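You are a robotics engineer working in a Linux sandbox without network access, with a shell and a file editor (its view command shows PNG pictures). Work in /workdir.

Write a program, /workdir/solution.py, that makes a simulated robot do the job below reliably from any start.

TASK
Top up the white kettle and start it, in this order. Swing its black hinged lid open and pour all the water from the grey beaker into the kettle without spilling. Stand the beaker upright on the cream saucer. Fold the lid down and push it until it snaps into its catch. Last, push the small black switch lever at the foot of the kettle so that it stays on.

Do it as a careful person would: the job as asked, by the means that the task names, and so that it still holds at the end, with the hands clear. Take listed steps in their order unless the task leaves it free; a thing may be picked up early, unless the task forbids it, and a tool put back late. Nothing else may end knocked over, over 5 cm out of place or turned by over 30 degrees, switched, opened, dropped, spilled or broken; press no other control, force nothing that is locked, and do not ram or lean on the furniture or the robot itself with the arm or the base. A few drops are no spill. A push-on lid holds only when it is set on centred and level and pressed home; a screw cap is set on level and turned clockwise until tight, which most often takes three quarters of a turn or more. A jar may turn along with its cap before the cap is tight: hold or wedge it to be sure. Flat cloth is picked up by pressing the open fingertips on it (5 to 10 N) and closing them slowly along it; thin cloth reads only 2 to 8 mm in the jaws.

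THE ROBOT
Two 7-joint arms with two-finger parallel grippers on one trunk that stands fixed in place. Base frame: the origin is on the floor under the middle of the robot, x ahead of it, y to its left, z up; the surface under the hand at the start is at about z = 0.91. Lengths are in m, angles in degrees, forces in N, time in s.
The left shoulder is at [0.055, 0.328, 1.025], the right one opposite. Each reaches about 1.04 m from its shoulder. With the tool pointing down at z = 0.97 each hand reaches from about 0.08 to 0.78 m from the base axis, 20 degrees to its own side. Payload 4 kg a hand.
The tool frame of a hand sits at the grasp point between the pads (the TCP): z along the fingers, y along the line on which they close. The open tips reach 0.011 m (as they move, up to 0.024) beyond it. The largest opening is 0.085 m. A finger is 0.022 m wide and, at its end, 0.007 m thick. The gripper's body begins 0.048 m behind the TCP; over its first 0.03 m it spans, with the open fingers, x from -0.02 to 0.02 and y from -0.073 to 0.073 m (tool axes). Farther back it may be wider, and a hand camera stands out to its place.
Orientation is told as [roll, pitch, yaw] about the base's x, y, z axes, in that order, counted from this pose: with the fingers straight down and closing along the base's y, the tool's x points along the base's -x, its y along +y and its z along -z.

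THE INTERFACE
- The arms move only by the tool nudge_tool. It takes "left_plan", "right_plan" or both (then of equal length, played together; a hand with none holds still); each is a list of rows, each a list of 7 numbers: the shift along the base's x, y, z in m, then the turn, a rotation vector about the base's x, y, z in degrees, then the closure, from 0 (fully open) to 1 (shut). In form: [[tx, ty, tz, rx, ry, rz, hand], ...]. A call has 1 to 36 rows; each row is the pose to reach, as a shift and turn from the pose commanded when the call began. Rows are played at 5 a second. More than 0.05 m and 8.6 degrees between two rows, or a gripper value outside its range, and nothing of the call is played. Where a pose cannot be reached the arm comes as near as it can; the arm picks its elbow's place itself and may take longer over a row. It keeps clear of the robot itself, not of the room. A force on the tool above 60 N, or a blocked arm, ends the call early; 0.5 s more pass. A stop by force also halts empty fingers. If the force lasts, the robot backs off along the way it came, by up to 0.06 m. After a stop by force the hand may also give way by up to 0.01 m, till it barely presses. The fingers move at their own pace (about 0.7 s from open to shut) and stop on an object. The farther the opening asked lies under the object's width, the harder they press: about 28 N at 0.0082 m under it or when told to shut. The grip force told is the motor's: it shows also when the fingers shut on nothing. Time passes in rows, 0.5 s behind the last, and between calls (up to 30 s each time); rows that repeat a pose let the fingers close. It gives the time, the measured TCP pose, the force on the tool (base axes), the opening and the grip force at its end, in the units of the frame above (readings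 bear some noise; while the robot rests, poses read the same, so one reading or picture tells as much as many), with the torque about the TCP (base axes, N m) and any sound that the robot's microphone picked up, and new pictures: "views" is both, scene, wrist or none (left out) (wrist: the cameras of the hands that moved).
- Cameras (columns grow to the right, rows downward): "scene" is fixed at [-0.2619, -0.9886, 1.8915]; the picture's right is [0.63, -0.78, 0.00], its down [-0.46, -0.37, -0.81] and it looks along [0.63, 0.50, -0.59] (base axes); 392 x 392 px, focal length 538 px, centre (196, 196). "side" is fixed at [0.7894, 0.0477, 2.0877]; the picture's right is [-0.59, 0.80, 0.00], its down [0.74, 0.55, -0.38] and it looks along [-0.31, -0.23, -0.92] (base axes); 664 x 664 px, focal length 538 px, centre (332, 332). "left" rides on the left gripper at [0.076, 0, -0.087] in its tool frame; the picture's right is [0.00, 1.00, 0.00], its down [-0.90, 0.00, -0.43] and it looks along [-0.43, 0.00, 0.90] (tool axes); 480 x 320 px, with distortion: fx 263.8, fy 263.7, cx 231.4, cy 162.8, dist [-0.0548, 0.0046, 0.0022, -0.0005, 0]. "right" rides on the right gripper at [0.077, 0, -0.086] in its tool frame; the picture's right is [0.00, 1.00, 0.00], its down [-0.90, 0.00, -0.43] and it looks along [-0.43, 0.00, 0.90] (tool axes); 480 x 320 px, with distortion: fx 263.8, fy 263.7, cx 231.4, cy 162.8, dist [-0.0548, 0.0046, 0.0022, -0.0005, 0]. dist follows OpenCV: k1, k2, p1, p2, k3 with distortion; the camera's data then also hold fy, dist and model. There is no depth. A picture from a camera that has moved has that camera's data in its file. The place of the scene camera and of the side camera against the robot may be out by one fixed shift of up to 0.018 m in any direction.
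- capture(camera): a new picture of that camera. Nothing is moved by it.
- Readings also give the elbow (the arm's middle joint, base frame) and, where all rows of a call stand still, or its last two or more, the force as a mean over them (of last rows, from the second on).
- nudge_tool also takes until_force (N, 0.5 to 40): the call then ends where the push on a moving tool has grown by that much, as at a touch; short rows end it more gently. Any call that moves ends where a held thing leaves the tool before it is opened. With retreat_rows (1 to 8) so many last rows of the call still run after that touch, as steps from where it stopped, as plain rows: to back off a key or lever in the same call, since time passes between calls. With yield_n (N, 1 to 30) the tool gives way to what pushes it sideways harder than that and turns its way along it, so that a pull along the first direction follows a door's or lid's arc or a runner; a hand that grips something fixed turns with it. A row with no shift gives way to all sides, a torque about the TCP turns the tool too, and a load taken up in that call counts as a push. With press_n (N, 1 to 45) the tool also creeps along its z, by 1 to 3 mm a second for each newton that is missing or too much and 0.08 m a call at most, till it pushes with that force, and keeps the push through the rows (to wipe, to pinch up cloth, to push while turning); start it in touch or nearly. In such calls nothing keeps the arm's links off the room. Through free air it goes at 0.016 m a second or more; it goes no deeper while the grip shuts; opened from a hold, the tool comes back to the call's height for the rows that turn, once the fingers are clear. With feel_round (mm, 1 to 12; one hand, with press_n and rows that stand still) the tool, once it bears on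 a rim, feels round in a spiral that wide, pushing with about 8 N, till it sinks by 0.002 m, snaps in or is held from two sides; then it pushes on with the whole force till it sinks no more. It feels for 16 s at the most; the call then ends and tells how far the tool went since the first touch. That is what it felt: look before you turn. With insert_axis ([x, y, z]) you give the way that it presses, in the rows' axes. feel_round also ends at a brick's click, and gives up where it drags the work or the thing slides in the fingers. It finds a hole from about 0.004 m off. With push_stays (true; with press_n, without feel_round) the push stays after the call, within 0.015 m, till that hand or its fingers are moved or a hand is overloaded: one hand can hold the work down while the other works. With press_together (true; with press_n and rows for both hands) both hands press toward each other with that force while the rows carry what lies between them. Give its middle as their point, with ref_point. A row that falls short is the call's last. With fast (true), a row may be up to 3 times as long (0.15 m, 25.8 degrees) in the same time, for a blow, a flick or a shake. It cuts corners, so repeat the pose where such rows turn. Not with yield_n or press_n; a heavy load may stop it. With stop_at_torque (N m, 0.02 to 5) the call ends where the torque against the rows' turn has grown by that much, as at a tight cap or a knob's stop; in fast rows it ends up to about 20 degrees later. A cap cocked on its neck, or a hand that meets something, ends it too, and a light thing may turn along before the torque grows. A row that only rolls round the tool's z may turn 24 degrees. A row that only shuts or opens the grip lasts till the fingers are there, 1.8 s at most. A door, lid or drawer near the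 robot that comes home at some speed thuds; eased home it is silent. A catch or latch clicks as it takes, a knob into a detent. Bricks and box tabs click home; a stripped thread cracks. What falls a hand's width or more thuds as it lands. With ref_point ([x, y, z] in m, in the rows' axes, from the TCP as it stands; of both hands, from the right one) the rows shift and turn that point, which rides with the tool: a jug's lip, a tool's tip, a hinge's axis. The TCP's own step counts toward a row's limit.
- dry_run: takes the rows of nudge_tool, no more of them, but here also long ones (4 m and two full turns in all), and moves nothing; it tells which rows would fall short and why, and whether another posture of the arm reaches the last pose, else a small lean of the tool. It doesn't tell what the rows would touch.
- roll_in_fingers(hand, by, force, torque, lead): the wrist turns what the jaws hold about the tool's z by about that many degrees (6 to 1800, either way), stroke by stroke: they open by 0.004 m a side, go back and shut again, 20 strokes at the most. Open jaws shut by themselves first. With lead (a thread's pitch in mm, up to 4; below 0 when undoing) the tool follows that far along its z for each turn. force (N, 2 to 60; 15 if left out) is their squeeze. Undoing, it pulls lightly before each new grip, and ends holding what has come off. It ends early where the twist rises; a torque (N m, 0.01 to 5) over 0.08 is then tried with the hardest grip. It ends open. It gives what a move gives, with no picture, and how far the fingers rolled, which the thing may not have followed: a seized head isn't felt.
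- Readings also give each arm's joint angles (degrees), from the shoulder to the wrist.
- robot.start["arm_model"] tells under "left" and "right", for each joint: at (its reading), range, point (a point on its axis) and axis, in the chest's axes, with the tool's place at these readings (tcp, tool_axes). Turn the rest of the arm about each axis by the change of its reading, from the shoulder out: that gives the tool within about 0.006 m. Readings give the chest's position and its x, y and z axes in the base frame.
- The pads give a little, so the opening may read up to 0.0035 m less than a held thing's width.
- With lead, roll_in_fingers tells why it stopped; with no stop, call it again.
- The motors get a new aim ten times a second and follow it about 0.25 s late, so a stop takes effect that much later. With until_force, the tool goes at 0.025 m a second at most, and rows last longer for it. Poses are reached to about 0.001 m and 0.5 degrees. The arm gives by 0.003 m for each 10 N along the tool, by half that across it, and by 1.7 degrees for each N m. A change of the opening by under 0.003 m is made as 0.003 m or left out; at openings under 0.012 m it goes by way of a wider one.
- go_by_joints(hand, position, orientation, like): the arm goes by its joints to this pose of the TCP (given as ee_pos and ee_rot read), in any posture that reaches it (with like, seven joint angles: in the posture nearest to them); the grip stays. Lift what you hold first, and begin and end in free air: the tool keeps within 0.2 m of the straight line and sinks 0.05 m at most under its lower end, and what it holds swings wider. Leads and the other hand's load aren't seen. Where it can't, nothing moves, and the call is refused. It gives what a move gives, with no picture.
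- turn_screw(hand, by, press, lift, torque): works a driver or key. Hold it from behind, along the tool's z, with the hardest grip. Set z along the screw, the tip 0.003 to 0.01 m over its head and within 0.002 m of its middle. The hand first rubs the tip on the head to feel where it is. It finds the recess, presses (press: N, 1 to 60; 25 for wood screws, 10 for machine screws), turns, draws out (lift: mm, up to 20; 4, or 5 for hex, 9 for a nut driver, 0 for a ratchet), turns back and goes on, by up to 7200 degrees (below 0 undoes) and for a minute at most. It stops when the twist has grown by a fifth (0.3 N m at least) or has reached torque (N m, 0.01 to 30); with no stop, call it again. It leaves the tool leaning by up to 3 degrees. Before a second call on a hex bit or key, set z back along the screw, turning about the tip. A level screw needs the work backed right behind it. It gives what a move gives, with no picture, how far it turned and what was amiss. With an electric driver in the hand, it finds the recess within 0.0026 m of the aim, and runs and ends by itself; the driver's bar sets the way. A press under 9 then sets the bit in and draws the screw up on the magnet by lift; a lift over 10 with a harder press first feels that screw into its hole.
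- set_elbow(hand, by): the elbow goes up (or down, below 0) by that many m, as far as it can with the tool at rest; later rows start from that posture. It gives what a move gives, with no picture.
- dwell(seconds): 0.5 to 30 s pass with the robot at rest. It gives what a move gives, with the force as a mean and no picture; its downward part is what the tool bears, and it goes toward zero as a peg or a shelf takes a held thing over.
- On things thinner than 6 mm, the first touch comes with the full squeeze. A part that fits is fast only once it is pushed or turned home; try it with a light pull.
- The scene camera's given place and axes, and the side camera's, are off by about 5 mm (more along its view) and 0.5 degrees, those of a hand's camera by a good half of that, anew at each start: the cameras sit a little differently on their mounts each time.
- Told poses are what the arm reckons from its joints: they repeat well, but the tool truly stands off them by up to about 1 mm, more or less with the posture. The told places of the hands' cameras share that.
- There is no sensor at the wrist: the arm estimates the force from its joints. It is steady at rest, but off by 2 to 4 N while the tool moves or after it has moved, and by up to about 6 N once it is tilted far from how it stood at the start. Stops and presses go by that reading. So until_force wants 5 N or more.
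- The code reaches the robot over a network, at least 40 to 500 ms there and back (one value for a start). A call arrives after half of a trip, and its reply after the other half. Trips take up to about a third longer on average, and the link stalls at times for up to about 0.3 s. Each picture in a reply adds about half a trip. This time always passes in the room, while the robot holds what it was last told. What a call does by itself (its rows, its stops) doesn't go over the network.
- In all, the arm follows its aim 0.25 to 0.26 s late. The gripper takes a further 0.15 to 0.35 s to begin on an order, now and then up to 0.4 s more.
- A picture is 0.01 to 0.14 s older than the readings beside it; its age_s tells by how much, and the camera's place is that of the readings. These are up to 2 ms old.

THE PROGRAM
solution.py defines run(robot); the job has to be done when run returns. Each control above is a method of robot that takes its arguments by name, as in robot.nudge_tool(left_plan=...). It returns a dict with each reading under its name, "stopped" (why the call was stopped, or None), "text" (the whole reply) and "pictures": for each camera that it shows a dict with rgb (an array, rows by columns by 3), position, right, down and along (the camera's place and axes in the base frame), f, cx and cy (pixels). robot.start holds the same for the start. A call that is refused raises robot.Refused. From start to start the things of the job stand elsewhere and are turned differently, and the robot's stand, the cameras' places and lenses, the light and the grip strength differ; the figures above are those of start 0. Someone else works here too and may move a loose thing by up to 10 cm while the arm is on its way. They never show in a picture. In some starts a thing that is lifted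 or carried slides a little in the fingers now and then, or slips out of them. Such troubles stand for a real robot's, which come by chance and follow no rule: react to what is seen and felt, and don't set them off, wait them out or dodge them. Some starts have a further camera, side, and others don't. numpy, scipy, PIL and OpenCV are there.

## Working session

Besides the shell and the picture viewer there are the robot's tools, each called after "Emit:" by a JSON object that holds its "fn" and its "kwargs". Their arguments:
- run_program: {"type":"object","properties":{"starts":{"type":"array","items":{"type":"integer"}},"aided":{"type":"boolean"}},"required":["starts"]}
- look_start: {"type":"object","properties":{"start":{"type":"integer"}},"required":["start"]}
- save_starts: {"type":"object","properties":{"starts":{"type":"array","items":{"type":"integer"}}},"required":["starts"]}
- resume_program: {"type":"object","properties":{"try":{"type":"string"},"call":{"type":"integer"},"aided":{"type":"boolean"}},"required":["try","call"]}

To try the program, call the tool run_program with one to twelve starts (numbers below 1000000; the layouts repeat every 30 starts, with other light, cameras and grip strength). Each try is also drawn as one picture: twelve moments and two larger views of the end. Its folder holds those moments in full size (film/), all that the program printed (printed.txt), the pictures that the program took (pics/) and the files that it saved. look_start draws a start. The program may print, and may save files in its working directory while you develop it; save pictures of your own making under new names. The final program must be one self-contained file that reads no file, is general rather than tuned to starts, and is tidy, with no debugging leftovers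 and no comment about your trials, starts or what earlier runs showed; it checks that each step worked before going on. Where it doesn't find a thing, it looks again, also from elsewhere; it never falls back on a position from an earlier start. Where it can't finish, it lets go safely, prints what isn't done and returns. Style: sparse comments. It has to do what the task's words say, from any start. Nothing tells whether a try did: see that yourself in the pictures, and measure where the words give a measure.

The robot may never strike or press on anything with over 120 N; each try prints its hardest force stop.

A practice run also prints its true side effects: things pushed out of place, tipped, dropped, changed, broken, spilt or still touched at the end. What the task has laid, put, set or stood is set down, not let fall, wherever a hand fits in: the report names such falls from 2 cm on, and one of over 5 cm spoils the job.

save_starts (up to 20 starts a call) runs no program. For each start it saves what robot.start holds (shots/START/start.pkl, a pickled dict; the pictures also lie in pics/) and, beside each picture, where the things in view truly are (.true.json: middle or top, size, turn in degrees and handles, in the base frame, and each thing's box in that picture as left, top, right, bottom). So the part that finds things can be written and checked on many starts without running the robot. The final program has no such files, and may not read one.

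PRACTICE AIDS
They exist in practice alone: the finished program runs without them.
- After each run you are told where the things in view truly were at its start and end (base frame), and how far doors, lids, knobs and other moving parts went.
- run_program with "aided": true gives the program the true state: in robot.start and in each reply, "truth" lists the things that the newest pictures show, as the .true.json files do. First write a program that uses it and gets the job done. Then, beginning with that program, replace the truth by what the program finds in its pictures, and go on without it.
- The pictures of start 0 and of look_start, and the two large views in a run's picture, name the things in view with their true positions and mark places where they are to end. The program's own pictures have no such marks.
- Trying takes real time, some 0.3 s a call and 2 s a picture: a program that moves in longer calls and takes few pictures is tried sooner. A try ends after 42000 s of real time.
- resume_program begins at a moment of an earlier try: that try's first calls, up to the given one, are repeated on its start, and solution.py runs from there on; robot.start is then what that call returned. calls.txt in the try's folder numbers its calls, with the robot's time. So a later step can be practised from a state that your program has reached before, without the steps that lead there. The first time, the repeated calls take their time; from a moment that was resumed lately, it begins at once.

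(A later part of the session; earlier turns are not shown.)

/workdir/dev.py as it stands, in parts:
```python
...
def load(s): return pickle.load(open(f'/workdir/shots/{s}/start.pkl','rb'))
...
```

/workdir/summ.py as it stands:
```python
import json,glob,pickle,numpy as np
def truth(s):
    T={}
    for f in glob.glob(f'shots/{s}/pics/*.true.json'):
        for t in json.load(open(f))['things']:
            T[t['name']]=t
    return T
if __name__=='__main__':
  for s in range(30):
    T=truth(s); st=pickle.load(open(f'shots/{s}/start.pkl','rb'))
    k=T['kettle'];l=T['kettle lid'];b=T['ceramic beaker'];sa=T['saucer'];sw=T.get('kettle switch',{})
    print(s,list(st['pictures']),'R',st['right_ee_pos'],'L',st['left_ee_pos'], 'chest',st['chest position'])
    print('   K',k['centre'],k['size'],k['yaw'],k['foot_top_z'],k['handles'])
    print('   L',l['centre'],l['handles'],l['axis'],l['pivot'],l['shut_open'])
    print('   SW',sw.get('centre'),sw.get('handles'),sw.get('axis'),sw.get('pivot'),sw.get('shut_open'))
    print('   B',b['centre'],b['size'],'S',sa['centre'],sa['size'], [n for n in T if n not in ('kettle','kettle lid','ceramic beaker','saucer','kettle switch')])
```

```bash
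cd /workdir && ls && cat p_core.py
```

```text
an2.py
cal.py
dbg.py
dev.py
e1.py
e2.py
e3.py
e4.py
e5.py
fing0.pkl
kin0.py
lib0.py
mont.py
mont2.py
o1.txt
o2.txt
p_arm.py
p_core.py
p_paths.py
p_view.py
pics
pr.sh
pv.py
room.py
runs
sheet.py
shots
solution.py
start0
summ.py
t_plan.py
v
vdev.py
zoom.py
"""Top up the kettle and start it: lid open, pour, beaker on the saucer, lid shut, switch on."""
from collections import namedtuple

import cv2
import numpy as np
from scipy.spatial.transform import Rotation

X, Y, UP = np.eye(3)
FINGERS_DOWN = np.diag([-1.0, 1.0, -1.0])
COUNTER = 0.91
OPEN = 0.0853

BEAKER_RADIUS, BEAKER_HEIGHT = 0.0365, 0.095
SAUCER_RADIUS, SAUCER_RIM, SAUCER_WELL = 0.0745, 0.930, 0.918
BOTTLE_RADIUS, BOTTLE_TOP = 0.034, 1.13

# Kettle frame: origin on the floor under its axis, y towards the spout, x towards its back.
MOUTH = 1.122
HINGE = np.array([0.0, -0.059, 1.125])
KNOB = np.array([0.0, 0.016, 1.148])
LID_OPEN = 82.0
LEVER_OUT = np.array([-0.866, -0.5, 0.0])
LEVER_PIVOT = 0.071 * LEVER_OUT + 0.948 * UP
LEVER_PAD = 0.116 * LEVER_OUT + 0.952 * UP
LEVER_ON = 14.0
HANDLE = np.array([[0, -0.060, 1.106], [0, -0.100, 1.106], [0, -0.120, 1.086],
                   [0, -0.126, 0.995], [0, -0.108, 0.973], [0, -0.073, 0.973]])


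class Trouble(Exception):
    pass


# ---------------------------------------------------------------- geometry

def length(v):
    return np.sqrt(np.einsum("...i,...i", v, v))


def unit(v):
    v = np.asarray(v, float)
    return v / length(v)[..., None]


def turn(axis, degrees):
    return Rotation.from_rotvec(np.asarray(axis) * np.radians(degrees)[..., None]).as_matrix()


def apply(R, v):
    return np.einsum("...ij,...j->...i", R, v)


def inverse(R):
    return np.swapaxes(R, -1, -2)


def turn_between(R0, R1):
    return Rotation.from_matrix(R1 @ inverse(R0)).as_rotvec()


def heading(degrees):
    return apply(turn(UP, degrees), X)


def bearing(v):
    return np.degrees(np.arctan2(v[..., 1], v[..., 0]))


def aim(yaw, pitch, roll=0.0):
    """Fingers along this heading, this far below level, the camera on top at roll 0."""
    return turn(UP, yaw) @ turn(Y, pitch - 90.0) @ FINGERS_DOWN @ turn(UP, roll + 180.0)


def blend(a, b, share):
    spin = Rotation.from_rotvec(turn_between(a[1], b[1]) * share).as_matrix()
    return a[0] + (b[0] - a[0]) * share, spin @ a[1]


def level(xy, z):
    return np.array([xy[0], xy[1], z])


def tip_reach(width):
    return float(np.interp(width, [0.0, 0.025, 0.05, 0.072, OPEN], [0.024, 0.0235, 0.021, 0.016, 0.011]))


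class Kettle:
    def __init__(self, x, y, yaw):
        self.origin, self.yaw, self.axes = np.array([x, y, 0.0]), yaw, turn(UP, yaw)

    def at(self, point):
        return self.origin + np.asarray(point) @ self.axes.T

    def on_lid(self, point, angle):
        return self.at(HINGE + (np.asarray(point) - HINGE) @ turn(X, angle).T)

    def on_lever(self, point, angle):
        swing = turn(unit(np.cross(UP, LEVER_OUT)), angle)
        return self.at(LEVER_PIVOT + (np.asarray(point) - LEVER_PIVOT) @ swing.T)


# ---------------------------------------------------------------- clearance

def cylinder(middle, axis, radius, half, taper=0.0):
    def distance(p):
        d = p - middle
        h = d @ axis
        out = np.sqrt(np.maximum(np.einsum("...i,...i", d, d) - h * h, 0)) - radius + taper * np.clip(h, -half, half)
        end = np.abs(h) - half
        return np.minimum(np.maximum(out, end), 0) + np.hypot(np.maximum(out, 0), np.maximum(end, 0))
    return distance


def post(xy, radius, top, taper=0.0):
    return cylinder(level(xy, (top + COUNTER) / 2), UP, radius, (top - COUNTER) / 2, taper)


def rod(a, b, radius):
    def distance(p):
        share = np.clip((p - a) @ (b - a) / ((b - a) @ (b - a)), 0, 1)
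        return length(p - a - share[..., None] * (b - a)) - radius
    return distance


def block(kettle, low, high):
    def distance(p):
        local = (p - kettle.origin) @ kettle.axes
        out = np.maximum(np.array(low) - local, local - np.array(high))
        return np.minimum(out.max(-1), 0) + length(np.maximum(out, 0))
    return distance


def kettle_obstacles(kettle, lid):
    """(name, distance function, clearance wanted) for the kettle and the corner that it stands in."""
    k = kettle
    found = [("counter", lambda p: p[..., 2] - COUNTER, 0.02),
             ("wall", block(k, [0.15, -2, 0], [1, 2, 3]), 0.03),
             ("shelf", block(k, [-0.035, -2, 1.41], [1, 2, 3]), 0.04),
             ("tap", block(k, [-0.11, -0.61, 0], [1, -0.5, 1.3]), 0.04),
             ("iron", block(k, [-0.4, 0.27, 0], [1, 0.6, 1.04]), 0.04),
             ("body", post(k.origin, 0.0705, MOUTH, 0.1), 0.018),
             ("body", rod(k.at([0, 0.05, 1.105]), k.at([0, 0.07, 1.112]), 0.012), 0.018),
             ("lever", post(k.origin, 0.091, 0.934), 0.015),
             ("lever", rod(k.at(LEVER_PIVOT), k.at(LEVER_PAD), 0.013), 0.02),
             ("handle", rod(k.at([0, -0.06, 1.103]), k.at([0, -0.115, 1.1]), 0.015), 0.015),
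             ("handle", rod(k.at([0, -0.117, 1.1]), k.at([0, -0.12, 0.98]), 0.018), 0.015)]
    if lid is not None:
        normal = k.axes @ turn(X, lid) @ UP
        found += [("lid", cylinder(k.on_lid([0, 0, 1.126], lid), normal, 0.058, 0.008), 0.02),
                  ("lid", cylinder(k.on_lid(KNOB, lid), normal, 0.011, 0.005), 0.02)]
    return found


def hand_balls(width):
    """Balls (x, y, z, radius) that cover the hand; the first four are the fingers."""
    shut, side, tip = 1 - width / OPEN, width / 2 + 0.005, tip_reach(width)
    pairs = [(0, side, tip - 0.008, 0.012), (0, side, tip - 0.026, 0.013),
             (0, side + 0.011, tip - 0.047, 0.017), (0, 0.056 - 0.02 * shut, -0.06 + 0.014 * shut, 0.018),
             (0, 0.054 - 0.003 * shut, -0.085 + 0.021 * shut, 0.018), (0, 0.018, -0.076, 0.027),
             (0.06, 0.027, -0.151, 0.024)]
    balls = [(x, s * y, z, r) for x, y, z, r in pairs for s in (1, -1)]
    balls += [(0, 0, z, 0.041) for z in (-0.12, -0.155, -0.19, -0.23)]
    balls += [(0, 0, -0.27, 0.05), (0, 0, -0.31, 0.058), (-0.04, 0, -0.101, 0.025),
              (0.081, 0, -0.1, 0.02), (0.055, 0, -0.113, 0.012)]
    return np.array(balls)


# ---------------------------------------------------------------- arm model and path search

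class Chain:
    """Batched kinematics of one arm."""

    def __init__(self, start, side):
        model, chest = start["arm_model"][side], np.array(start["chest position"])
        axes = np.array(start["chest axes"]).T
        self.rest, self.limits = np.radians(model["at"]), np.radians(model["range"]).T
        self.points, self.axes = chest + np.array(model["point"]) @ axes.T, unit(model["axis"]) @ axes.T
        self.tcp = chest + axes @ model["tcp"]
        self.tool = Rotation.from_matrix(axes @ np.array(model["tool_axes"]).T).as_matrix()
        self.skew = [np.cross(np.eye(3), a) for a in self.axes]
        self.shoulder = self.points[1]

    def forward(self, q):
        R, t = np.tile(np.eye(3), (len(q), 1, 1)), 0.0
        points, axes = np.empty((2, len(q), 7, 3))
        for i, K in enumerate(self.skew):
            points[:, i], axes[:, i] = R @ self.points[i] + t, R @ self.axes[i]
            a = (q[:, i] - self.rest[i])[:, None, None]
            R = R @ (np.eye(3) + np.sin(a) * K + (1 - np.cos(a)) * (K @ K))
            t = points[:, i] - R @ self.points[i]
        return R @ self.tcp + t, R @ self.tool, points, axes

    def follow(self, q, pose, rounds=2):
        """The least change of the joints towards a pose, as the arm makes it, and the miss before the last round."""
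        for _ in range(rounds):
            p, R, points, axes = self.forward(q)
            miss = np.concatenate([pose[0] - p, 0.3 * turn_between(R, pose[1])], 1)
            Jt = np.concatenate([np.cross(axes, p[:, None] - points), 0.3 * axes], 2)
            step = (Jt @ np.linalg.solve(inverse(Jt) @ Jt + 2e-5 * np.eye(6), miss[..., None]))[..., 0]
            step /= np.maximum(1, np.abs(step).max(1, keepdims=True) / 0.5)
            q = np.clip(q + step, *self.limits)
        return q, length(miss)

    def balls(self, q, hand):
        p, R, points, _ = self.forward(q)
        shoulder, elbow, wrist = points[:, 1], points[:, 3], points[:, 5]
        links = [elbow + (wrist - elbow) * s for s in (0.8, 0.6, 0.4, 0.2, 0)] + [0.7 * elbow + 0.3 * shoulder]
        middles = np.concatenate([p[:, None] + hand[..., :3] @ inverse(R), np.stack(links, 1)], 1)
        radii = np.r_[hand.reshape(-1, *hand.shape[-2:])[0, :, 3], 0.047, 0.047, 0.05, 0.055, 0.07, 0.055]
        return middles, radii


# A straight piece of path: its end pose, the jaws' opening, what the fingers (or the whole hand) may come
# close to, and points of a held thing in the tool frame.
Leg = namedtuple("Leg", "pose width touch skip load", defaults=(OPEN, (), (), None))
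Plan = namedtuple("Plan", "values joints cost worst why")


class Search:
    """Finds the free values of a path, and a posture to begin it in, by playing many on the arm model."""

    def __init__(self, chain, obstacles):
        self.chain, self.obstacles = chain, obstacles
        self.rng = np.random.default_rng(0)

    def note(self, name, margin):
        self.margins[name] = np.minimum(self.margins.get(name, 1.0), margin)

    def check_room(self, q, leg, wider=1.0):
        hand = hand_balls(leg.width)
        own = len(hand)
        if leg.load is not None:
            load = np.broadcast_to(leg.load, (len(q), *leg.load.shape[-2:]))
            hand = np.concatenate([np.tile(hand, (len(q), 1, 1)), np.pad(load, ((0, 0), (0, 0), (0, 1)))], 1)
        middles, radii = self.chain.balls(q, hand)
        for name, distance, wanted in self.obstacles:
            if name in leg.skip:
                continue
            gaps = distance(middles) - radii
            if name in leg.touch:
                gaps[:, :4] = gaps[:, own:hand.shape[-2]] = 1.0
            if name == "own base":
                gaps = gaps[:, :-6]
            self.note(name, gaps.min(1) / (wanted * wider))

    def check_joints(self, q):
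        low, high = self.chain.limits
        self.note("joint range", np.degrees(np.minimum(q - low, high - q)).min(1) / 20)
        self.note("straight wrist", 0.3 + np.degrees(np.abs(q[:, 5])) / 30)

    def check_swing(self, q0, q1, leg):
        ends = self.chain.forward(q0)[0], self.chain.forward(q1)[0]
        for share in np.linspace(0.15, 0.85, 6):
            q = q0 + (q1 - q0) * share
            p = self.chain.forward(q)[0]
            self.check_room(q, Leg(None, leg.width), 1.5)
            self.note("swing", (0.19 - length(p - ends[0] - (ends[1] - ends[0]) * share)) / 0.05)
            self.note("swing", (p[:, 2] - np.minimum(ends[0][:, 2], ends[1][:, 2]) + 0.045) / 0.02)

    def play(self, q, legs):
        pose = self.chain.forward(q)[:2]
        for leg in legs:
            end = np.broadcast_to(leg.pose[0], pose[0].shape), np.broadcast_to(leg.pose[1], pose[1].shape)
            size = np.maximum(length(end[0] - pose[0]) / 0.04, np.degrees(length(turn_between(pose[1], end[1]))) / 10)
            steps = int(np.percentile(size, 80)) + 1
            for i in range(1, steps + 1):
                before = q
                q, miss = self.chain.follow(q, blend(pose, end, i / steps), 3)
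                self.note("reach", 1.1 - miss / 0.002)
                self.note("whip", (45 - np.degrees(np.abs(q - before)).max(1) / np.maximum(size / steps, 0.5)) / 25)
                self.check_joints(q)
                self.check_room(q, leg)
            pose = end

    def best(self, build, ranges, now, repost=False, guess=None, rounds=7, size=160):
        """build(values) gives the legs and a cost; with repost, the first leg is a move by joints."""
        names, rng = list(ranges), self.rng
        low, high = np.array([ranges[n] for n in names], float).reshape(-1, 2).T
        size = size if names or repost else 1
        now = np.tile(now, (size, 1))
        values, q = rng.uniform(low, high, (size, len(names))), now.copy()
        if guess:
            values[0] = np.clip([guess.get(n, v) for n, v in zip(names, values[0])], low, high)
        if repost:
            q[size // 4:] = rng.uniform(*(0.7 * self.chain.limits), (size - size // 4, 7))
            q[size // 4:, 3] = 1.2
        for step in range(rounds):
            self.margins = {}
            legs, cost = build(dict(zip(names, values.T)))
            if repost:
                first = legs[0].pose
                q, _ = self.chain.follow(q, (first[0], np.broadcast_to(first[1], (size, 3, 3))), 25 if step == 0 else 10)
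                self.check_swing(now, q, legs[0])
                cost = cost + 0.004 * length(q - now)
            self.play(q, legs)
            margins = np.array([np.broadcast_to(m, size) for m in self.margins.values()])
            lack = np.minimum(1 - margins, 4 + np.log1p(np.abs(margins)))
            cost = cost + (lack ** 2).sum(0)
            order = np.argsort(cost)
            top = order[0]
            plan = Plan(dict(zip(names, values[top])), q[top], cost[top], margins[:, top].min(),
                        list(self.margins)[margins[:, top].argmin()])
            if size == 1:
                break
            keep = size // 10
            parents = order[np.r_[np.arange(keep), rng.integers(0, keep, size - keep)]]
            spread = 0.3 * 0.75 ** step * rng.uniform(0.2, 1, (size, 1)) * (np.arange(size) >= keep)[:, None]
            values = np.clip(values[parents] + spread * (high - low) * rng.normal(size=values.shape), low, high)
            q = q[parents] + (3 * spread * rng.normal(size=q.shape) if repost else 0)
        return plan
```

```bash
cd /workdir && cat p_paths.py p_arm.py p_view.py
```

```text
# ---------------------------------------------------------------- the paths of the job

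GRIP_DEPTH, GRIP_SHORT = 0.031, 0.003
KNOB_WIDTH, KNOB_GAP = 0.022, 0.05
FULL_TILT = 112.0


def drawn_back(pose, back, up=0.0):
    return pose[0] - back * pose[1][..., :, 2] + up * UP, pose[1]


def knob_pose(kettle, v, angle):
    """The pads' lower front corners on the knob, clear of the lid's dome."""
    R = turn(kettle.axes[:, 0], angle) @ aim(kettle.yaw + v["yaw"], v["pitch"])
    return kettle.on_lid(KNOB, angle) - apply(R, [-0.004, 0, tip_reach(KNOB_WIDTH) - 0.009]), R


def lid_legs(kettle, v, begin, end):
    first, last = knob_pose(kettle, v, begin), knob_pose(kettle, v, end)
    near = dict(touch=("body",), skip=("lid",))
    legs = [Leg(drawn_back(first, 0.16, 0.02)), Leg(drawn_back(first, 0.06), KNOB_GAP), Leg(first, KNOB_GAP, **near)]
    legs += [Leg(knob_pose(kettle, v, a), KNOB_WIDTH, **near) for a in np.linspace(begin, end, 7)[1:]]
    return legs + [Leg(drawn_back(last, 0.13), KNOB_GAP, **near)]


def grip_pose(rim, yaw, pitch):
    return rim - GRIP_DEPTH * UP - GRIP_SHORT * heading(yaw), aim(yaw, pitch)


# A held beaker: the middle of its rim in the tool frame, and its turn against the tool.
Hold = namedtuple("Hold", "rim axes")


def hold_of(pose, rim, upright=UP):
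    axis = apply(inverse(pose[1]), upright)
    ahead = unit(np.cross(Y, axis))
    ahead = ahead * np.sign(ahead[..., 2:])
    return Hold(apply(inverse(pose[1]), rim - pose[0]), np.stack([ahead, np.cross(axis, ahead), axis], -1))


def carrying(hold, rim, axes):
    R = axes @ inverse(hold.axes)
    return rim - apply(R, hold.rim), R


def load_points(hold):
    ring = BEAKER_RADIUS * heading(np.arange(0, 360, 36.0))
    points = np.concatenate([ring - depth * UP for depth in np.linspace(0, BEAKER_HEIGHT, 4)])
    return hold.rim[..., None, :] + points @ inverse(hold.axes)


def pour_pose(kettle, v, hold, tilt):
    """The beaker tipped to the hand's right, its lip just short of the middle of the kettle's mouth."""
    way = kettle.yaw - 90 + v["way"] + (v["way_end"] - v["way"]) * tilt / FULL_TILT
    ahead = heading(way)
    swing = turn(heading(way + 90), np.broadcast_to(tilt, np.shape(way)))
    height = MOUTH + v["height"] + np.interp(tilt, [0, 30, 50, 70, 90], [0.085, 0.075, 0.048, 0.018, 0])
    lip = kettle.at([0, 0.004, 0]) + height[..., None] * UP - 0.014 * ahead
    return carrying(hold, lip - BEAKER_RADIUS * apply(swing, ahead), swing @ turn(UP, way + 90 - v["lean"]))


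def fetch_legs(beaker, v):
    grip = grip_pose(beaker, v["yaw"], v["pitch"])
    before = grip[0] - 0.075 * heading(v["yaw"]) + 0.035 * UP, grip[1]
    above = before[0] - 0.015 * heading(v["yaw"]) + 0.13 * UP, grip[1]
    return [Leg(above), Leg(before, touch=("beaker",)), Leg(grip, skip=("beaker",))], hold_of(grip, beaker)


def pour_legs(kettle, v, hold, pose):
    """From where the beaker is lifted to the full tilt and back to the front of the kettle."""
    held = dict(width=2 * BEAKER_RADIUS, skip=("beaker",), load=load_points(hold))
    ready = pour_pose(kettle, v, hold, 0.0)
    front = ready[0] - 0.14 * kettle.axes[:, 0], ready[1]
    lifted = pose[0] * [1, 1, 0] + 1.08 * UP, pose[1]
    legs = [Leg(lifted, touch=("counter", "saucer", "lever", "bottle", "handle"), **held), Leg(front, **held), Leg(ready, **held)]
    tilts = np.linspace(0, FULL_TILT, 9)
    return legs + [Leg(pour_pose(kettle, v, hold, t), **held) for t in np.r_[tilts[1:], tilts[-3::-2]]] + [Leg(front, **held)]


def place_legs(saucer, v, hold):
    held = dict(width=2 * BEAKER_RADIUS, skip=("beaker",), load=load_points(hold))
    down = carrying(hold, level(saucer, SAUCER_WELL + BEAKER_HEIGHT), turn(UP, v["set_yaw"]))
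    away = down[0] - 0.07 * heading(v["set_yaw"]) + 0.04 * UP, down[1]
    return [Leg(drawn_back(down, 0, 0.08), **held), Leg(down, touch=("counter", "saucer"), **held),
            Leg(away, skip=("beaker",)), Leg(drawn_back(away, 0, 0.14), skip=("beaker",))]


def poke_pose(point, R):
    """The shut fingers' lowest end edge on a point."""
    edge = -0.009 * np.clip(3 * R[..., 2, :1], -1, 1) * X + tip_reach(0.0) * UP
    return point - apply(R, edge), R


def lever_legs(kettle, v):
    R = aim(kettle.yaw + v["yaw"], v["pitch"], v["roll"])
    touch = poke_pose(kettle.at(LEVER_PAD), R)
    over = touch[0] + 0.025 * UP, R
    return [Leg(drawn_back(over, 0.16, 0.08), 0.0), Leg(drawn_back(over, 0.05), 0.0), Leg(over, 0.0, ("lever",)),
            Leg((touch[0] - 0.012 * UP, R), 0.0, ("lever", "counter"))]


POUR_RANGES = dict(way=(-50, 50), way_end=(-60, 30), lean=(5, 45), height=(0.025, 0.06))
KNOB_RANGES = dict(yaw=(-25, 35), pitch=(15, 45))
LEVER_RANGES = dict(yaw=(-20, 80), pitch=(35, 70), roll=(-25, 25))


def robot_obstacles(chain, other, joints):
    points = other.forward(joints[None])
    line = [*points[2][0, [1, 3, 5]], points[0][0]]
    return [("other arm", rod(a, b, 0.09), 0.05) for a, b in zip(line, line[1:])] + [
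        ("mast", rod(np.array([-0.02, 0, 0.7]), np.array([-0.02, 0, 1.9]), 0.06), 0.05),
        ("own base", rod(chain.shoulder - 0.3 * UP, chain.shoulder, 0.07), 0.04)]


# ---------------------------------------------------------------- moving the arm

class Arm:
    def __init__(self, robot, side):
        self.robot, self.side, self.reply = robot, side, robot.start
        self.chain = Chain(robot.start, side)
        self.opening = OPEN

    def read(self, name):
        return np.array(self.reply[f"{self.side}_{name}"], float)

    @property
    def pose(self):
        return self.read("ee_pos"), Rotation.from_euler("xyz", self.read("ee_rot"), degrees=True).as_matrix() @ FINGERS_DOWN

    @property
    def joints(self):
        return np.radians(self.read("joint angles"))

    @property
    def width(self):
        return float(self.read("grip_width"))

    def send(self, rows, **options):
        rows = [[*map(float, row), float(np.clip(1 - self.opening / OPEN, 0, 1))] for row in rows]
        self.reply = self.robot.nudge_tool(**{f"{self.side}_plan": rows}, **options)

    def grip(self, opening, rows=4):
        self.opening = opening
        self.send([np.zeros(6)] * rows)

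    def move(self, *poses, speed=0.16, spin=32.0, opening=None, **options):
        """Through these poses, easing in and out (m/s, degrees/s). False where it was stopped or fell short."""
        if opening is not None:
            self.opening = opening
        keys = [self.pose, *poses]
        spans = [max(length(b[0] - a[0]) / speed, np.degrees(length(turn_between(a[1], b[1]))) / spin, 1e-6)
                 for a, b in zip(keys, keys[1:])]
        times = np.r_[0, np.cumsum(spans)]
        calls = int(times[-1] / 6.3) + 1
        for call in range(calls):
            pace = np.ones(int(np.ceil(times[-1] / calls * 5)) + 3)
            ramp = np.minimum(np.arange(1, len(pace) + 1) / 4, 1)
            pace = np.minimum(ramp, ramp[::-1])
            here, rows = self.pose, []
            for t in (call + np.cumsum(pace) / pace.sum()) * times[-1] / calls:
                i = min(np.searchsorted(times, t, "right") - 1, len(spans) - 1)
                p, R = blend(keys[i], keys[i + 1], min((t - times[i]) / spans[i], 1.0))
                rows.append(np.r_[p - here[0], np.degrees(turn_between(here[1], R))])
            self.send(rows, **options)
            if self.reply["stopped"] or length(self.pose[0] - p) > 0.012:
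                return False
        return True

    def repost(self, pose, joints):
        angles = Rotation.from_matrix(pose[1] @ FINGERS_DOWN).as_euler("xyz", degrees=True)
        try:
            self.reply = self.robot.go_by_joints(hand=self.side, position=pose[0].tolist(), orientation=angles.tolist(),
                                                 like=np.degrees(joints).tolist())
        except self.robot.Refused as why:
            print("refused", why)
            return False
        return not self.reply["stopped"]


# ---------------------------------------------------------------- pictures

def ramp(value, zero, one):
    return np.clip((value - zero) / (one - zero), 0, 1)


def ring(radius, z, count=48):
    return radius * heading(np.arange(count) * 360.0 / count) + z * UP


class View:
    """One picture with its camera's place, and a mask of what the robot hides in it."""

    def __init__(self, picture):
        self.picture = picture
        self.position = np.array(picture["position"], float)
        self.axes = Rotation.from_matrix(np.array([picture[k] for k in ("right", "down", "along")], float).T).as_matrix()
        self.rgb = cv2.GaussianBlur(np.asarray(picture["rgb"], np.float32), (0, 0), 0.6)
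        grey = self.rgb.mean(2)
        self.light = grey / np.percentile(grey, 85)
        soft = cv2.GaussianBlur(self.rgb, (0, 0), 0.7)
        self.warmth = (soft[..., 0] - soft[..., 2]) / (soft.sum(2) + 20)
        self.free = np.ones(grey.shape, np.float32)

    def corrected(self, change):
        """The camera's place after a shift (m) and a turn (degrees) in its own axes."""
        return self.position + self.axes @ change[:3], self.axes @ turn(change[3:], 1.0)

    def project(self, points, place=None):
        position, axes = place or (self.position, self.axes)
        c, d = self.picture, (points - position) @ axes
        depth = np.maximum(d[..., 2], 1e-3)
        x, y = np.clip(d[..., 0] / depth, -2, 2), np.clip(d[..., 1] / depth, -2, 2)
        k1, k2, p1, p2, k3 = c.get("dist", np.zeros(5))
        r = x * x + y * y
        gain = 1 + r * (k1 + r * (k2 + r * k3))
        u = x * gain + 2 * p1 * x * y + p2 * (r + 2 * x * x)
        v = y * gain + 2 * p2 * x * y + p1 * (r + 2 * y * y)
        return np.stack([c["cx"] - 0.5 + c["f"] * u, c["cy"] - 0.5 + c.get("fy", c["f"]) * v], -1)

    def scale(self, point):
        """Pixels a metre at a point."""
        return self.picture["f"] / max((point - self.position) @ self.axes[:, 2], 0.02)

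    @staticmethod
    def sample(image, pixels):
        flat = pixels.reshape(len(pixels), -1, 2).astype(np.float32)
        values = cv2.remap(image, flat, None, cv2.INTER_LINEAR, borderMode=cv2.BORDER_CONSTANT)
        return values.reshape(*pixels.shape[:-1], *image.shape[2:])

    def paint(self, image, points, value):
        hull = cv2.convexHull(np.round(self.project(points) * 16).astype(np.int32))
        cv2.fillConvexPoly(image, hull, value, shift=4)

    def hide(self, points):
        if ((points - self.position) @ self.axes[:, 2]).min() > 0.005:
            self.paint(self.free, points, 0)

    def hide_balls(self, middles, radii):
        for middle, radius in zip(middles, radii):
            self.hide(middle + ring(radius, 0, 12) @ self.axes.T)

    def outline(self, points, step=3.0):
        """Evenly spaced points on the silhouette of a convex part, as mixes of its corners, with outward normals."""
        pixels = self.project(points)
        first = cv2.convexHull(pixels.astype(np.float32), returnPoints=False)[:, 0]
        second = np.roll(first, -1)
        sides = pixels[second] - pixels[first]
        ends = np.cumsum(length(sides) + 1e-9)
        along = np.arange(step / 2, ends[-1], max(step, ends[-1] / 200))
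        i = np.searchsorted(ends, along)
        share = (1 - (ends[i] - along) / length(sides[i]))[:, None]
        return (first[i], second[i], share), unit(sides[i][:, ::-1] * [1, -1])

    def edges(self, image, pixels, normals, reach, rising):
        """Where the strongest edge lies along each normal (pixels), and how strong it is."""
        steps = np.arange(-reach - 1, reach + 1.01, 0.5)
        line = pixels[:, None] + steps[:, None] * normals[:, None]
        side = (normals[:, ::-1] * [1, -1])[:, None]
        profile = sum(self.sample(image, line + s * side) for s in (-1, 0, 1)) / 3
        slope = profile[:, 2:] - profile[:, :-2]
        strength = np.maximum(slope, 0) if rising else length(slope)
        peak = (strength[:, 1:-1] >= strength[:, :-2]) & (strength[:, 1:-1] > strength[:, 2:])
        i = np.argmax(strength[:, 1:-1] * peak * np.exp(-0.5 * (steps[2:-2] / reach) ** 2), 1) + 1
        a, b, c = (strength[np.arange(len(i)), i + k] for k in (-1, 0, 1))
        offset = steps[i + 1] + 0.25 * (a - c) / np.minimum(a - 2 * b + c, -1e-9)
        found = peak.any(1) & (self.sample(self.free, line).min(1) > 0.99)
        return np.where(found, offset, 0), b * found


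def mix(points, corners):
    first, second, share = corners
    return points[first] + (points[second] - points[first]) * share


def fit_edges(trace, guess, spread, reaches):
    """Moves a model's outline onto the edges of a picture.

    trace(values, reach) gives a function from values to pixels, their normals, and the offsets and weights of the
    edges found. Returns the values, the share of the outline that lies on an edge, and the number of its points.
    """
    guess, spread = np.array(guess, float), np.array(spread, float)
    values, share, count = guess.copy(), 0.0, 0
    for reach in reaches:
        pixels, normals, offsets, weights = trace(values, reach)
        count = len(offsets)
        if np.count_nonzero(weights) < 12:
            return values, 0.0, count
        here = pixels(values)
        J = np.stack([((pixels(values + 0.01 * s) - here) * normals).sum(1) / 0.01 for s in np.diag(spread)], 1)
        step = np.zeros(len(values))
        for width in (reach / 2, reach / 3, reach / 4, reach / 4):
            w = weights / (1 + ((offsets - J @ step) / max(width, 0.5)) ** 2) ** 2
            step = np.linalg.solve((J.T * w) @ J + np.eye(len(step)), (J.T * w) @ offsets - (values - guess) / spread)
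        values = values + step * spread
        share = float(np.mean((np.abs(offsets - J @ step) < 1.2) & (weights > 0.25)))
    return values, share, count
```

```bash
cd /workdir && cat e4.py dbg.py dev.py vdev.py cal.py sheet.py
```

```text
def run(robot):
    T=things(robot.start);LOG=[]
    l=T['kettle lid'];k=Kettle(*l['centre'][:2],bearing(np.array(l['axis'])))
    side='left' if k.origin[1]>0 else 'right';o='left' if side=='right' else 'right'
    a=Arm(robot,side);ch=a.chain;oc=Chain(robot.start,o)
    def look(tag,cams=(side,)):
        for c in cams:
            r=robot.capture(camera=c);T.update({n:t for n,t in things(r).items() if n!='ceramic beaker' or t['centre'][2]<1.4})
            LOG.append((tag,c,r['pictures'][c],a.pose,a.width,dict(T)))
        print('   ',tag,'lid',T['kettle lid']['now'],T['kettle lid']['centre'],'sw',T['kettle switch']['now'],'beaker',{x:y for x,y in T['ceramic beaker'].items() if x not in('name','box','size')},T['saucer']['centre'])
        pickle.dump(LOG,open('log.pkl','wb'))
    b=level(T['ceramic beaker']['centre'],COUNTER+BEAKER_HEIGHT);sa=np.array(T['saucer']['centre'])
    base=robot_obstacles(ch,oc,oc.rest)+[('bottle',post(k.at([0.06,-0.22,0]),BOTTLE_RADIUS,BOTTLE_TOP),0.02),('saucer',post(sa,SAUCER_RADIUS,SAUCER_RIM),0.015)]
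    B=[('beaker',post(b,BEAKER_RADIUS,b[2]),0.03)]
    pl=Search(ch,base+B+kettle_obstacles(k,0)).best(lambda v:(lid_legs(k,v,0,82),((v['yaw']-5)/100)**2+((v['pitch']-30)/50)**2),KNOB_RANGES,a.joints,True);show('lid',pl)
    legs=lid_legs(k,pl.values,0,82)
    a.repost(legs[0].pose,pl.joints);say(a,'repost');look('far')
    a.move(legs[1].pose,opening=KNOB_GAP);say(a,'pre');look('preknob')
    a.move(legs[2].pose,speed=0.06);say(a,'at');look('atknob')
    a.grip(0);say(a,'grip');look('gripknob')
    for an in (2,4,7,12,30,60,82):
        a.move(knob_pose(k,pl.values,an),speed=0.04,spin=20);say(a,f'lid{an}');look(f'lid{an}')
    a.grip(KNOB_GAP);say(a,'rel');look('rel')
    a.move(legs[-1].pose,speed=0.08);say(a,'back');look('back')
    def build(v):
        legs,hold=fetch_legs(b,v)
        return legs+pour_legs(k,v,hold,legs[-1].pose)+place_legs(sa,v,hold),3*v['height']
    r=bearing(b-ch.shoulder);r2=bearing(sa-ch.shoulder)
    p2=Search(ch,base+B+kettle_obstacles(k,82)).best(build,dict(yaw=(r-110,r+110),pitch=(12,35),set_yaw=(r2-90,r2+90),**POUR_RANGES),a.joints,True,rounds=10);show('pour',p2)
    v=p2.values;legs,hold=fetch_legs(b,v)
    a.grip(OPEN)
    a.repost(legs[0].pose,p2.joints);say(a,'repost');look('above')
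    a.move(legs[1].pose);say(a,'before');look('before')
    b=level(T['ceramic beaker']['centre'],COUNTER+BEAKER_HEIGHT);legs,hold=fetch_legs(b,v)
    a.move(legs[2].pose,speed=0.05);say(a,'at');look('at')
    a.grip(0);say(a,'grip');look('grip')
    legs=pour_legs(k,v,hold,a.pose)
    a.move(legs[0].pose,speed=0.08);say(a,'lift');look('lift')
    a.move(legs[1].pose,speed=0.1,spin=25);say(a,'front');look('front')
    a.move(legs[2].pose,speed=0.1);say(a,'ready');look('ready')
    for t0,t1 in ((0,30),(30,50),(50,70),(70,90),(90,112)):
        a.move(*[pour_pose(k,v,hold,t) for t in np.linspace(t0,t1,4)[1:]],spin=10);say(a,f'tilt{t1}');look(f'tilt{t1}',(side,'side'))
    robot.dwell(seconds=2)
    a.move(*[pour_pose(k,v,hold,t) for t in np.linspace(112,0,9)[1:]],legs[-1].pose);say(a,'untilt');look('untilt')
    legs=place_legs(np.array(T['saucer']['centre']),v,hold)
    a.move(legs[0].pose);say(a,'over');look('over')
    a.move(drawn_back(legs[1].pose,0,0.012));say(a,'near')
    a.move(drawn_back(legs[1].pose,0,-0.01),speed=0.01,until_force=6);say(a,'touch');look('touch')
    a.grip(OPEN);say(a,'open');look('open')
    a.move(legs[2].pose,legs[3].pose,speed=0.08);say(a,'away');look('away')
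    B=[('beaker',post(sa,BEAKER_RADIUS,1.014),0.03)]
    pl=Search(ch,base+B+kettle_obstacles(k,82)).best(lambda v:(lid_legs(k,v,82,0),((v['yaw']-5)/100)**2+((v['pitch']-30)/50)**2),KNOB_RANGES,a.joints,True);show('lid',pl)
    legs=lid_legs(k,pl.values,82,0)
    a.repost(legs[0].pose,pl.joints);say(a,'repost');look('far2')
    a.move(legs[1].pose,opening=KNOB_GAP);say(a,'pre');look('preknob2')
    a.move(legs[2].pose,speed=0.06);a.grip(0);say(a,'grip')
    for an in (60,40,20,10,6,3):
        a.move(knob_pose(k,pl.values,an),speed=0.04,spin=20);say(a,f'lid{an}')
    look('lid3')
    a.grip(KNOB_GAP);a.move(drawn_back(a.pose,0.04,0.02));look('rel');a.grip(0)
    P=poke_pose(k.at(KNOB+0.004*UP),a.pose[1])
    a.move(drawn_back(P,0,0.015))
    for f in (5,10,15):
        a.move(drawn_back(P,0,-0.015),speed=0.01,until_force=f);say(a,f'press{f} {a.pose[0]-P[0]}');look('press')
    a.move(drawn_back(P,0,0.02),drawn_back(P,0.12,0.04));look('closed')
    p3=Search(ch,base+B+kettle_obstacles(k,0)).best(lambda v:(lever_legs(k,v),((v['pitch']-55)/50)**2+((v['yaw']-30)/100)**2+(v['roll']/50)**2),LEVER_RANGES,a.joints,True);show('lever',p3)
    legs=lever_legs(k,p3.values)
    a.repost(legs[0].pose,p3.joints);say(a,'repost');look('far3')
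    a.move(legs[1].pose);look('prelever');a.move(legs[2].pose);say(a,'over');look('overlever')
    P=drawn_back(legs[2].pose,0,-0.025)
    for dz in (0.002,-0.002,-0.005,-0.008,-0.011,-0.014):
        a.move(drawn_back(P,0,dz),speed=0.01,until_force=15);say(a,f'lever{dz} {a.pose[0]-P[0]}');look('lever')
    a.move(legs[2].pose,legs[1].pose);look('on');a.move(legs[0].pose);look('end',(side,'side','scene'))

import pickle
np.set_printoptions(suppress=True,linewidth=200,precision=3)
def things(r): return {t['name']:t for t in r['truth']}
STD=('clock','left_','right_','chest','right joints','left joints')
def extra(r): return ' | '.join(l for l in r['text'].split('\n') if not l.startswith(STD))
def say(a,tag):
    print(tag,'t',a.reply['clock'],'p',a.pose[0],'F',a.read('contact_force'),'w',a.width,a.read('finger_force'),'q',a.read('joint angles').round().astype(int),'stop',a.reply['stopped'],extra(a.reply))
def show(n,pl): print('  ',n,'cost %.2f worst %.2f'%(pl.cost,pl.worst),pl.why,{k:round(float(v),3 if abs(v)<1 else 0) for k,v in pl.values.items()},np.degrees(pl.joints).round().astype(int))
import pickle,numpy as np,cv2,json,glob
from summ import truth
def load(s): return pickle.load(open(f'/workdir/shots/{s}/start.pkl','rb'))
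def kframe(T):
    l=T['kettle lid']; a=np.array(l['axis'],float); a/=np.linalg.norm(a)
    u=np.cross([0,0,1],a)
    o=np.array(l['centre']); o[2]=0
    return o,np.stack([a,u,[0,0,1]],1)   # x: to the wall, y: to the spout
def proj(p,X):
    d=np.asarray(X,float)-p['position']; z=d@p['along']
    x=(d@p['right'])/z;y=(d@p['down'])/z
    if 'dist' in p:
        k1,k2,p1,p2,k3=p['dist'];r=x*x+y*y;g=1+k1*r+k2*r*r+k3*r**3
        x,y=x*g+2*p1*x*y+p2*(r+2*x*x),y*g+p1*(r+2*y*y)+2*p2*x*y
    return np.stack([p['cx']+p['f']*x,p['cy']+p.get('fy',p['f'])*y],-1)
def loadpic(path):
    p=json.load(open(path[:-4]+'.json'))
    p={k:(np.array(v) if isinstance(v,list) else v) for k,v in p.items()}
    p['rgb']=cv2.imread(path)[:,:,::-1].copy(); return p
def tile(ims,cols):
    ims=list(ims)
    while len(ims)%cols: ims.append(ims[0]*0)
    return np.vstack([np.hstack(ims[i:i+cols]) for i in range(0,len(ims),cols)])
def ray(p,uv):
    uv=np.array(uv,float)
    if 'dist' in p:
        K=np.array([[p['f'],0,p['cx']],[0,p['fy'],p['cy']],[0,0,1]])
        x,y=cv2.undistortPoints(uv.reshape(1,1,2),K,np.array(p['dist']))[0,0]
    else: x,y=(uv[0]-p['cx'])/p['f'],(uv[1]-p['cy'])/p['f']
    d=p['along']+x*p['right']+y*p['down']; return np.array(p['position']),d/np.linalg.norm(d)
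def tri(rays):
    A=np.zeros((3,3));b=np.zeros(3)
    for o,d in rays:
        M=np.eye(3)-np.outer(d,d);A+=M;b+=M@o
    X=np.linalg.solve(A,b)
    return X,[float(np.linalg.norm(np.cross(X-o,d)).round(4)) for o,d in rays]
def rect(p,o,ex,ey,xr,yr,sc=4000,step=0.01,gam=0.55):
    xs=np.arange(xr[0],xr[1],1/sc); ys=np.arange(yr[1],yr[0],-1/sc)
    X=np.asarray(o)+xs[None,:,None]*np.asarray(ex)+ys[:,None,None]*np.asarray(ey)
    uv=proj(p,X).astype(np.float32)
    im=cv2.remap(p['rgb'][:,:,::-1],uv[...,0],uv[...,1],cv2.INTER_CUBIC)
    im=(255*(im/255.)**gam).astype(np.uint8); ov=im.copy()
    for k in range(int(np.ceil(xr[0]/step)),int(xr[1]/step)+1):
        c=int(round((k*step-xr[0])*sc)); cv2.line(ov,(c,0),(c,im.shape[0]),(0,255,255),1)
        if k%2==0: cv2.putText(im,f'{k*step*1000:.0f}',(c-10,12),0,0.4,(0,0,255),1)
    for k in range(int(np.ceil(yr[0]/step)),int(yr[1]/step)+1):
        r=int(round((yr[1]-k*step)*sc)); cv2.line(ov,(0,r),(im.shape[1],r),(0,255,255),1)
        if k%2==0: cv2.putText(im,f'{k*step*1000:.0f}',(2,r+4),0,0.4,(0,0,255),1)
    return cv2.addWeighted(im,0.75,ov,0.25,0)
exec(open('/workdir/p_core.py').read()+open('/workdir/p_paths.py').read()+open('/workdir/p_view.py').read())
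from dev import load,truth,tile,pickle,glob
np.set_printoptions(suppress=True,linewidth=200,precision=4)
def tool(st,side): return np.array(st[side+'_ee_pos']),Rotation.from_euler('xyz',st[side+'_ee_rot'],degrees=True).as_matrix()@FINGERS_DOWN
def tk(T): l=T['kettle lid'];return Kettle(*l['centre'][:2],bearing(np.array(l['axis'])))
from vdev import *
from scipy.optimize import least_squares
D=[(s,side,load(s)) for s in range(30) for side in('left','right')]
for side in('left','right'):
    M=[((View(st['pictures'][side]).position-tool(st,side)[0])@tool(st,side)[1],Rotation.from_matrix(tool(st,side)[1].T@View(st['pictures'][side]).axes).as_rotvec(degrees=True)) for s,sd,st in D if sd==side]
    M=np.array(M);print(side,M.mean(0),M.std(0))
mp=M.mean(0)[0];mR=Rotation.from_rotvec(M.mean(0)[1],degrees=True).as_matrix();print(mR)
def tv(pic):
    v=View(pic);v.position,v.axes=mp,mR;return v
v=tv(load(7)['pictures']['left'])
px=lambda a:(np.array(a,float)-[0,560])/4-.5+[0,180]
g=0.04265
C=np.array([[.011,-g-.0063,-.0265],[.011,g+.0063,-.0265],[-.011,-g,-.0265],[-.011,g,-.0265],[.011,-g-.0063,.011],[.011,g+.0063,.011]])
U=px([[331,903],[1571,903],[468,1078],[1432,1080],[488,657],[1400,657]])
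sp=np.array([.003]*3+[.3]*3)
r=least_squares(lambda c:np.r_[(v.project(C,v.corrected(c))-U).ravel()*2,c/sp],np.zeros(6));print(r.x,r.fun)
pl=v.corrected(r.x)
def back(uv,ax,val):
    def f(t):
        P=np.insert(t,ax,val);return v.project(P,pl)-px(uv)
    return np.insert(least_squares(f,[0,0.] if ax==1 else [0.05,-0.02],x_scale=.01).x,ax,val)
segs=[((1325,675),(1309,755),1,g),((1325,843),(1425,1062),1,g),((1535,807),(1603,896),0,.007),((1448,707),(1490,740),0,.007),((1625,913),(1670,931),0,.0135),((1675,934),(1718,972),0,.0135),((1742,987),(1822,1001),0,.008),((1850,978),(1900,971),0,.0135),((1438,1080),(1468,1080),0,-.011),((1345,657),(1395,657),0,.011)]
S=np.array([[back(a,ax,val),back(b,ax,val)] for a,b,ax,val in segs]);print(S*1000)
pickle.dump((mp,mR,S,r.x),open('fing0.pkl','wb'))
import sys
from dev import *
L=pickle.load(open(sys.argv[1]+'/log.pkl','rb'));tags=sys.argv[2].split(',');ims=[]
for t in tags:
    cam=None
    if ':' in t: t,cam=t.split(':')
    for e in L:
        if e[0]==t and (e[1]==cam if cam else e[1] in('left','right')):
            im=e[2]['rgb'][:,:,::-1]
            if cam: 
                uv=proj(e[2],e[3][0]).round().astype(int);im=cv2.resize(cv2.getRectSubPix(im.copy(),(180,120),(float(uv[0]),float(uv[1]))),(480,320),interpolation=cv2.INTER_CUBIC)
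            im=(255*(im/255.)**0.75).astype(np.uint8).copy();cv2.putText(im,t,(5,20),0,0.7,(0,255,255),2);ims.append(im);break
cv2.imwrite('v/a.png',tile(ims,4))
```

```bash
cd /workdir && export OMP_NUM_THREADS=1 OPENBLAS_NUM_THREADS=1 && python sheet.py runs/006_start0 far,preknob,atknob,back,above,before,grip,lift,ready,untilt,over,away,far2,closed,prelever,on && python -c "
from dev import *
st=load(0)
a=cv2.resize(st['pictures']['scene']['rgb'][:,:,::-1],(784,784),interpolation=cv2.INTER_CUBIC)
b=cv2.resize(st['pictures']['side']['rgb'][:,:,::-1],(784,784),interpolation=cv2.INTER_CUBIC)
cv2.imwrite('v/b.png',np.hstack([a,b]))
"
```

```text
(no output)
```

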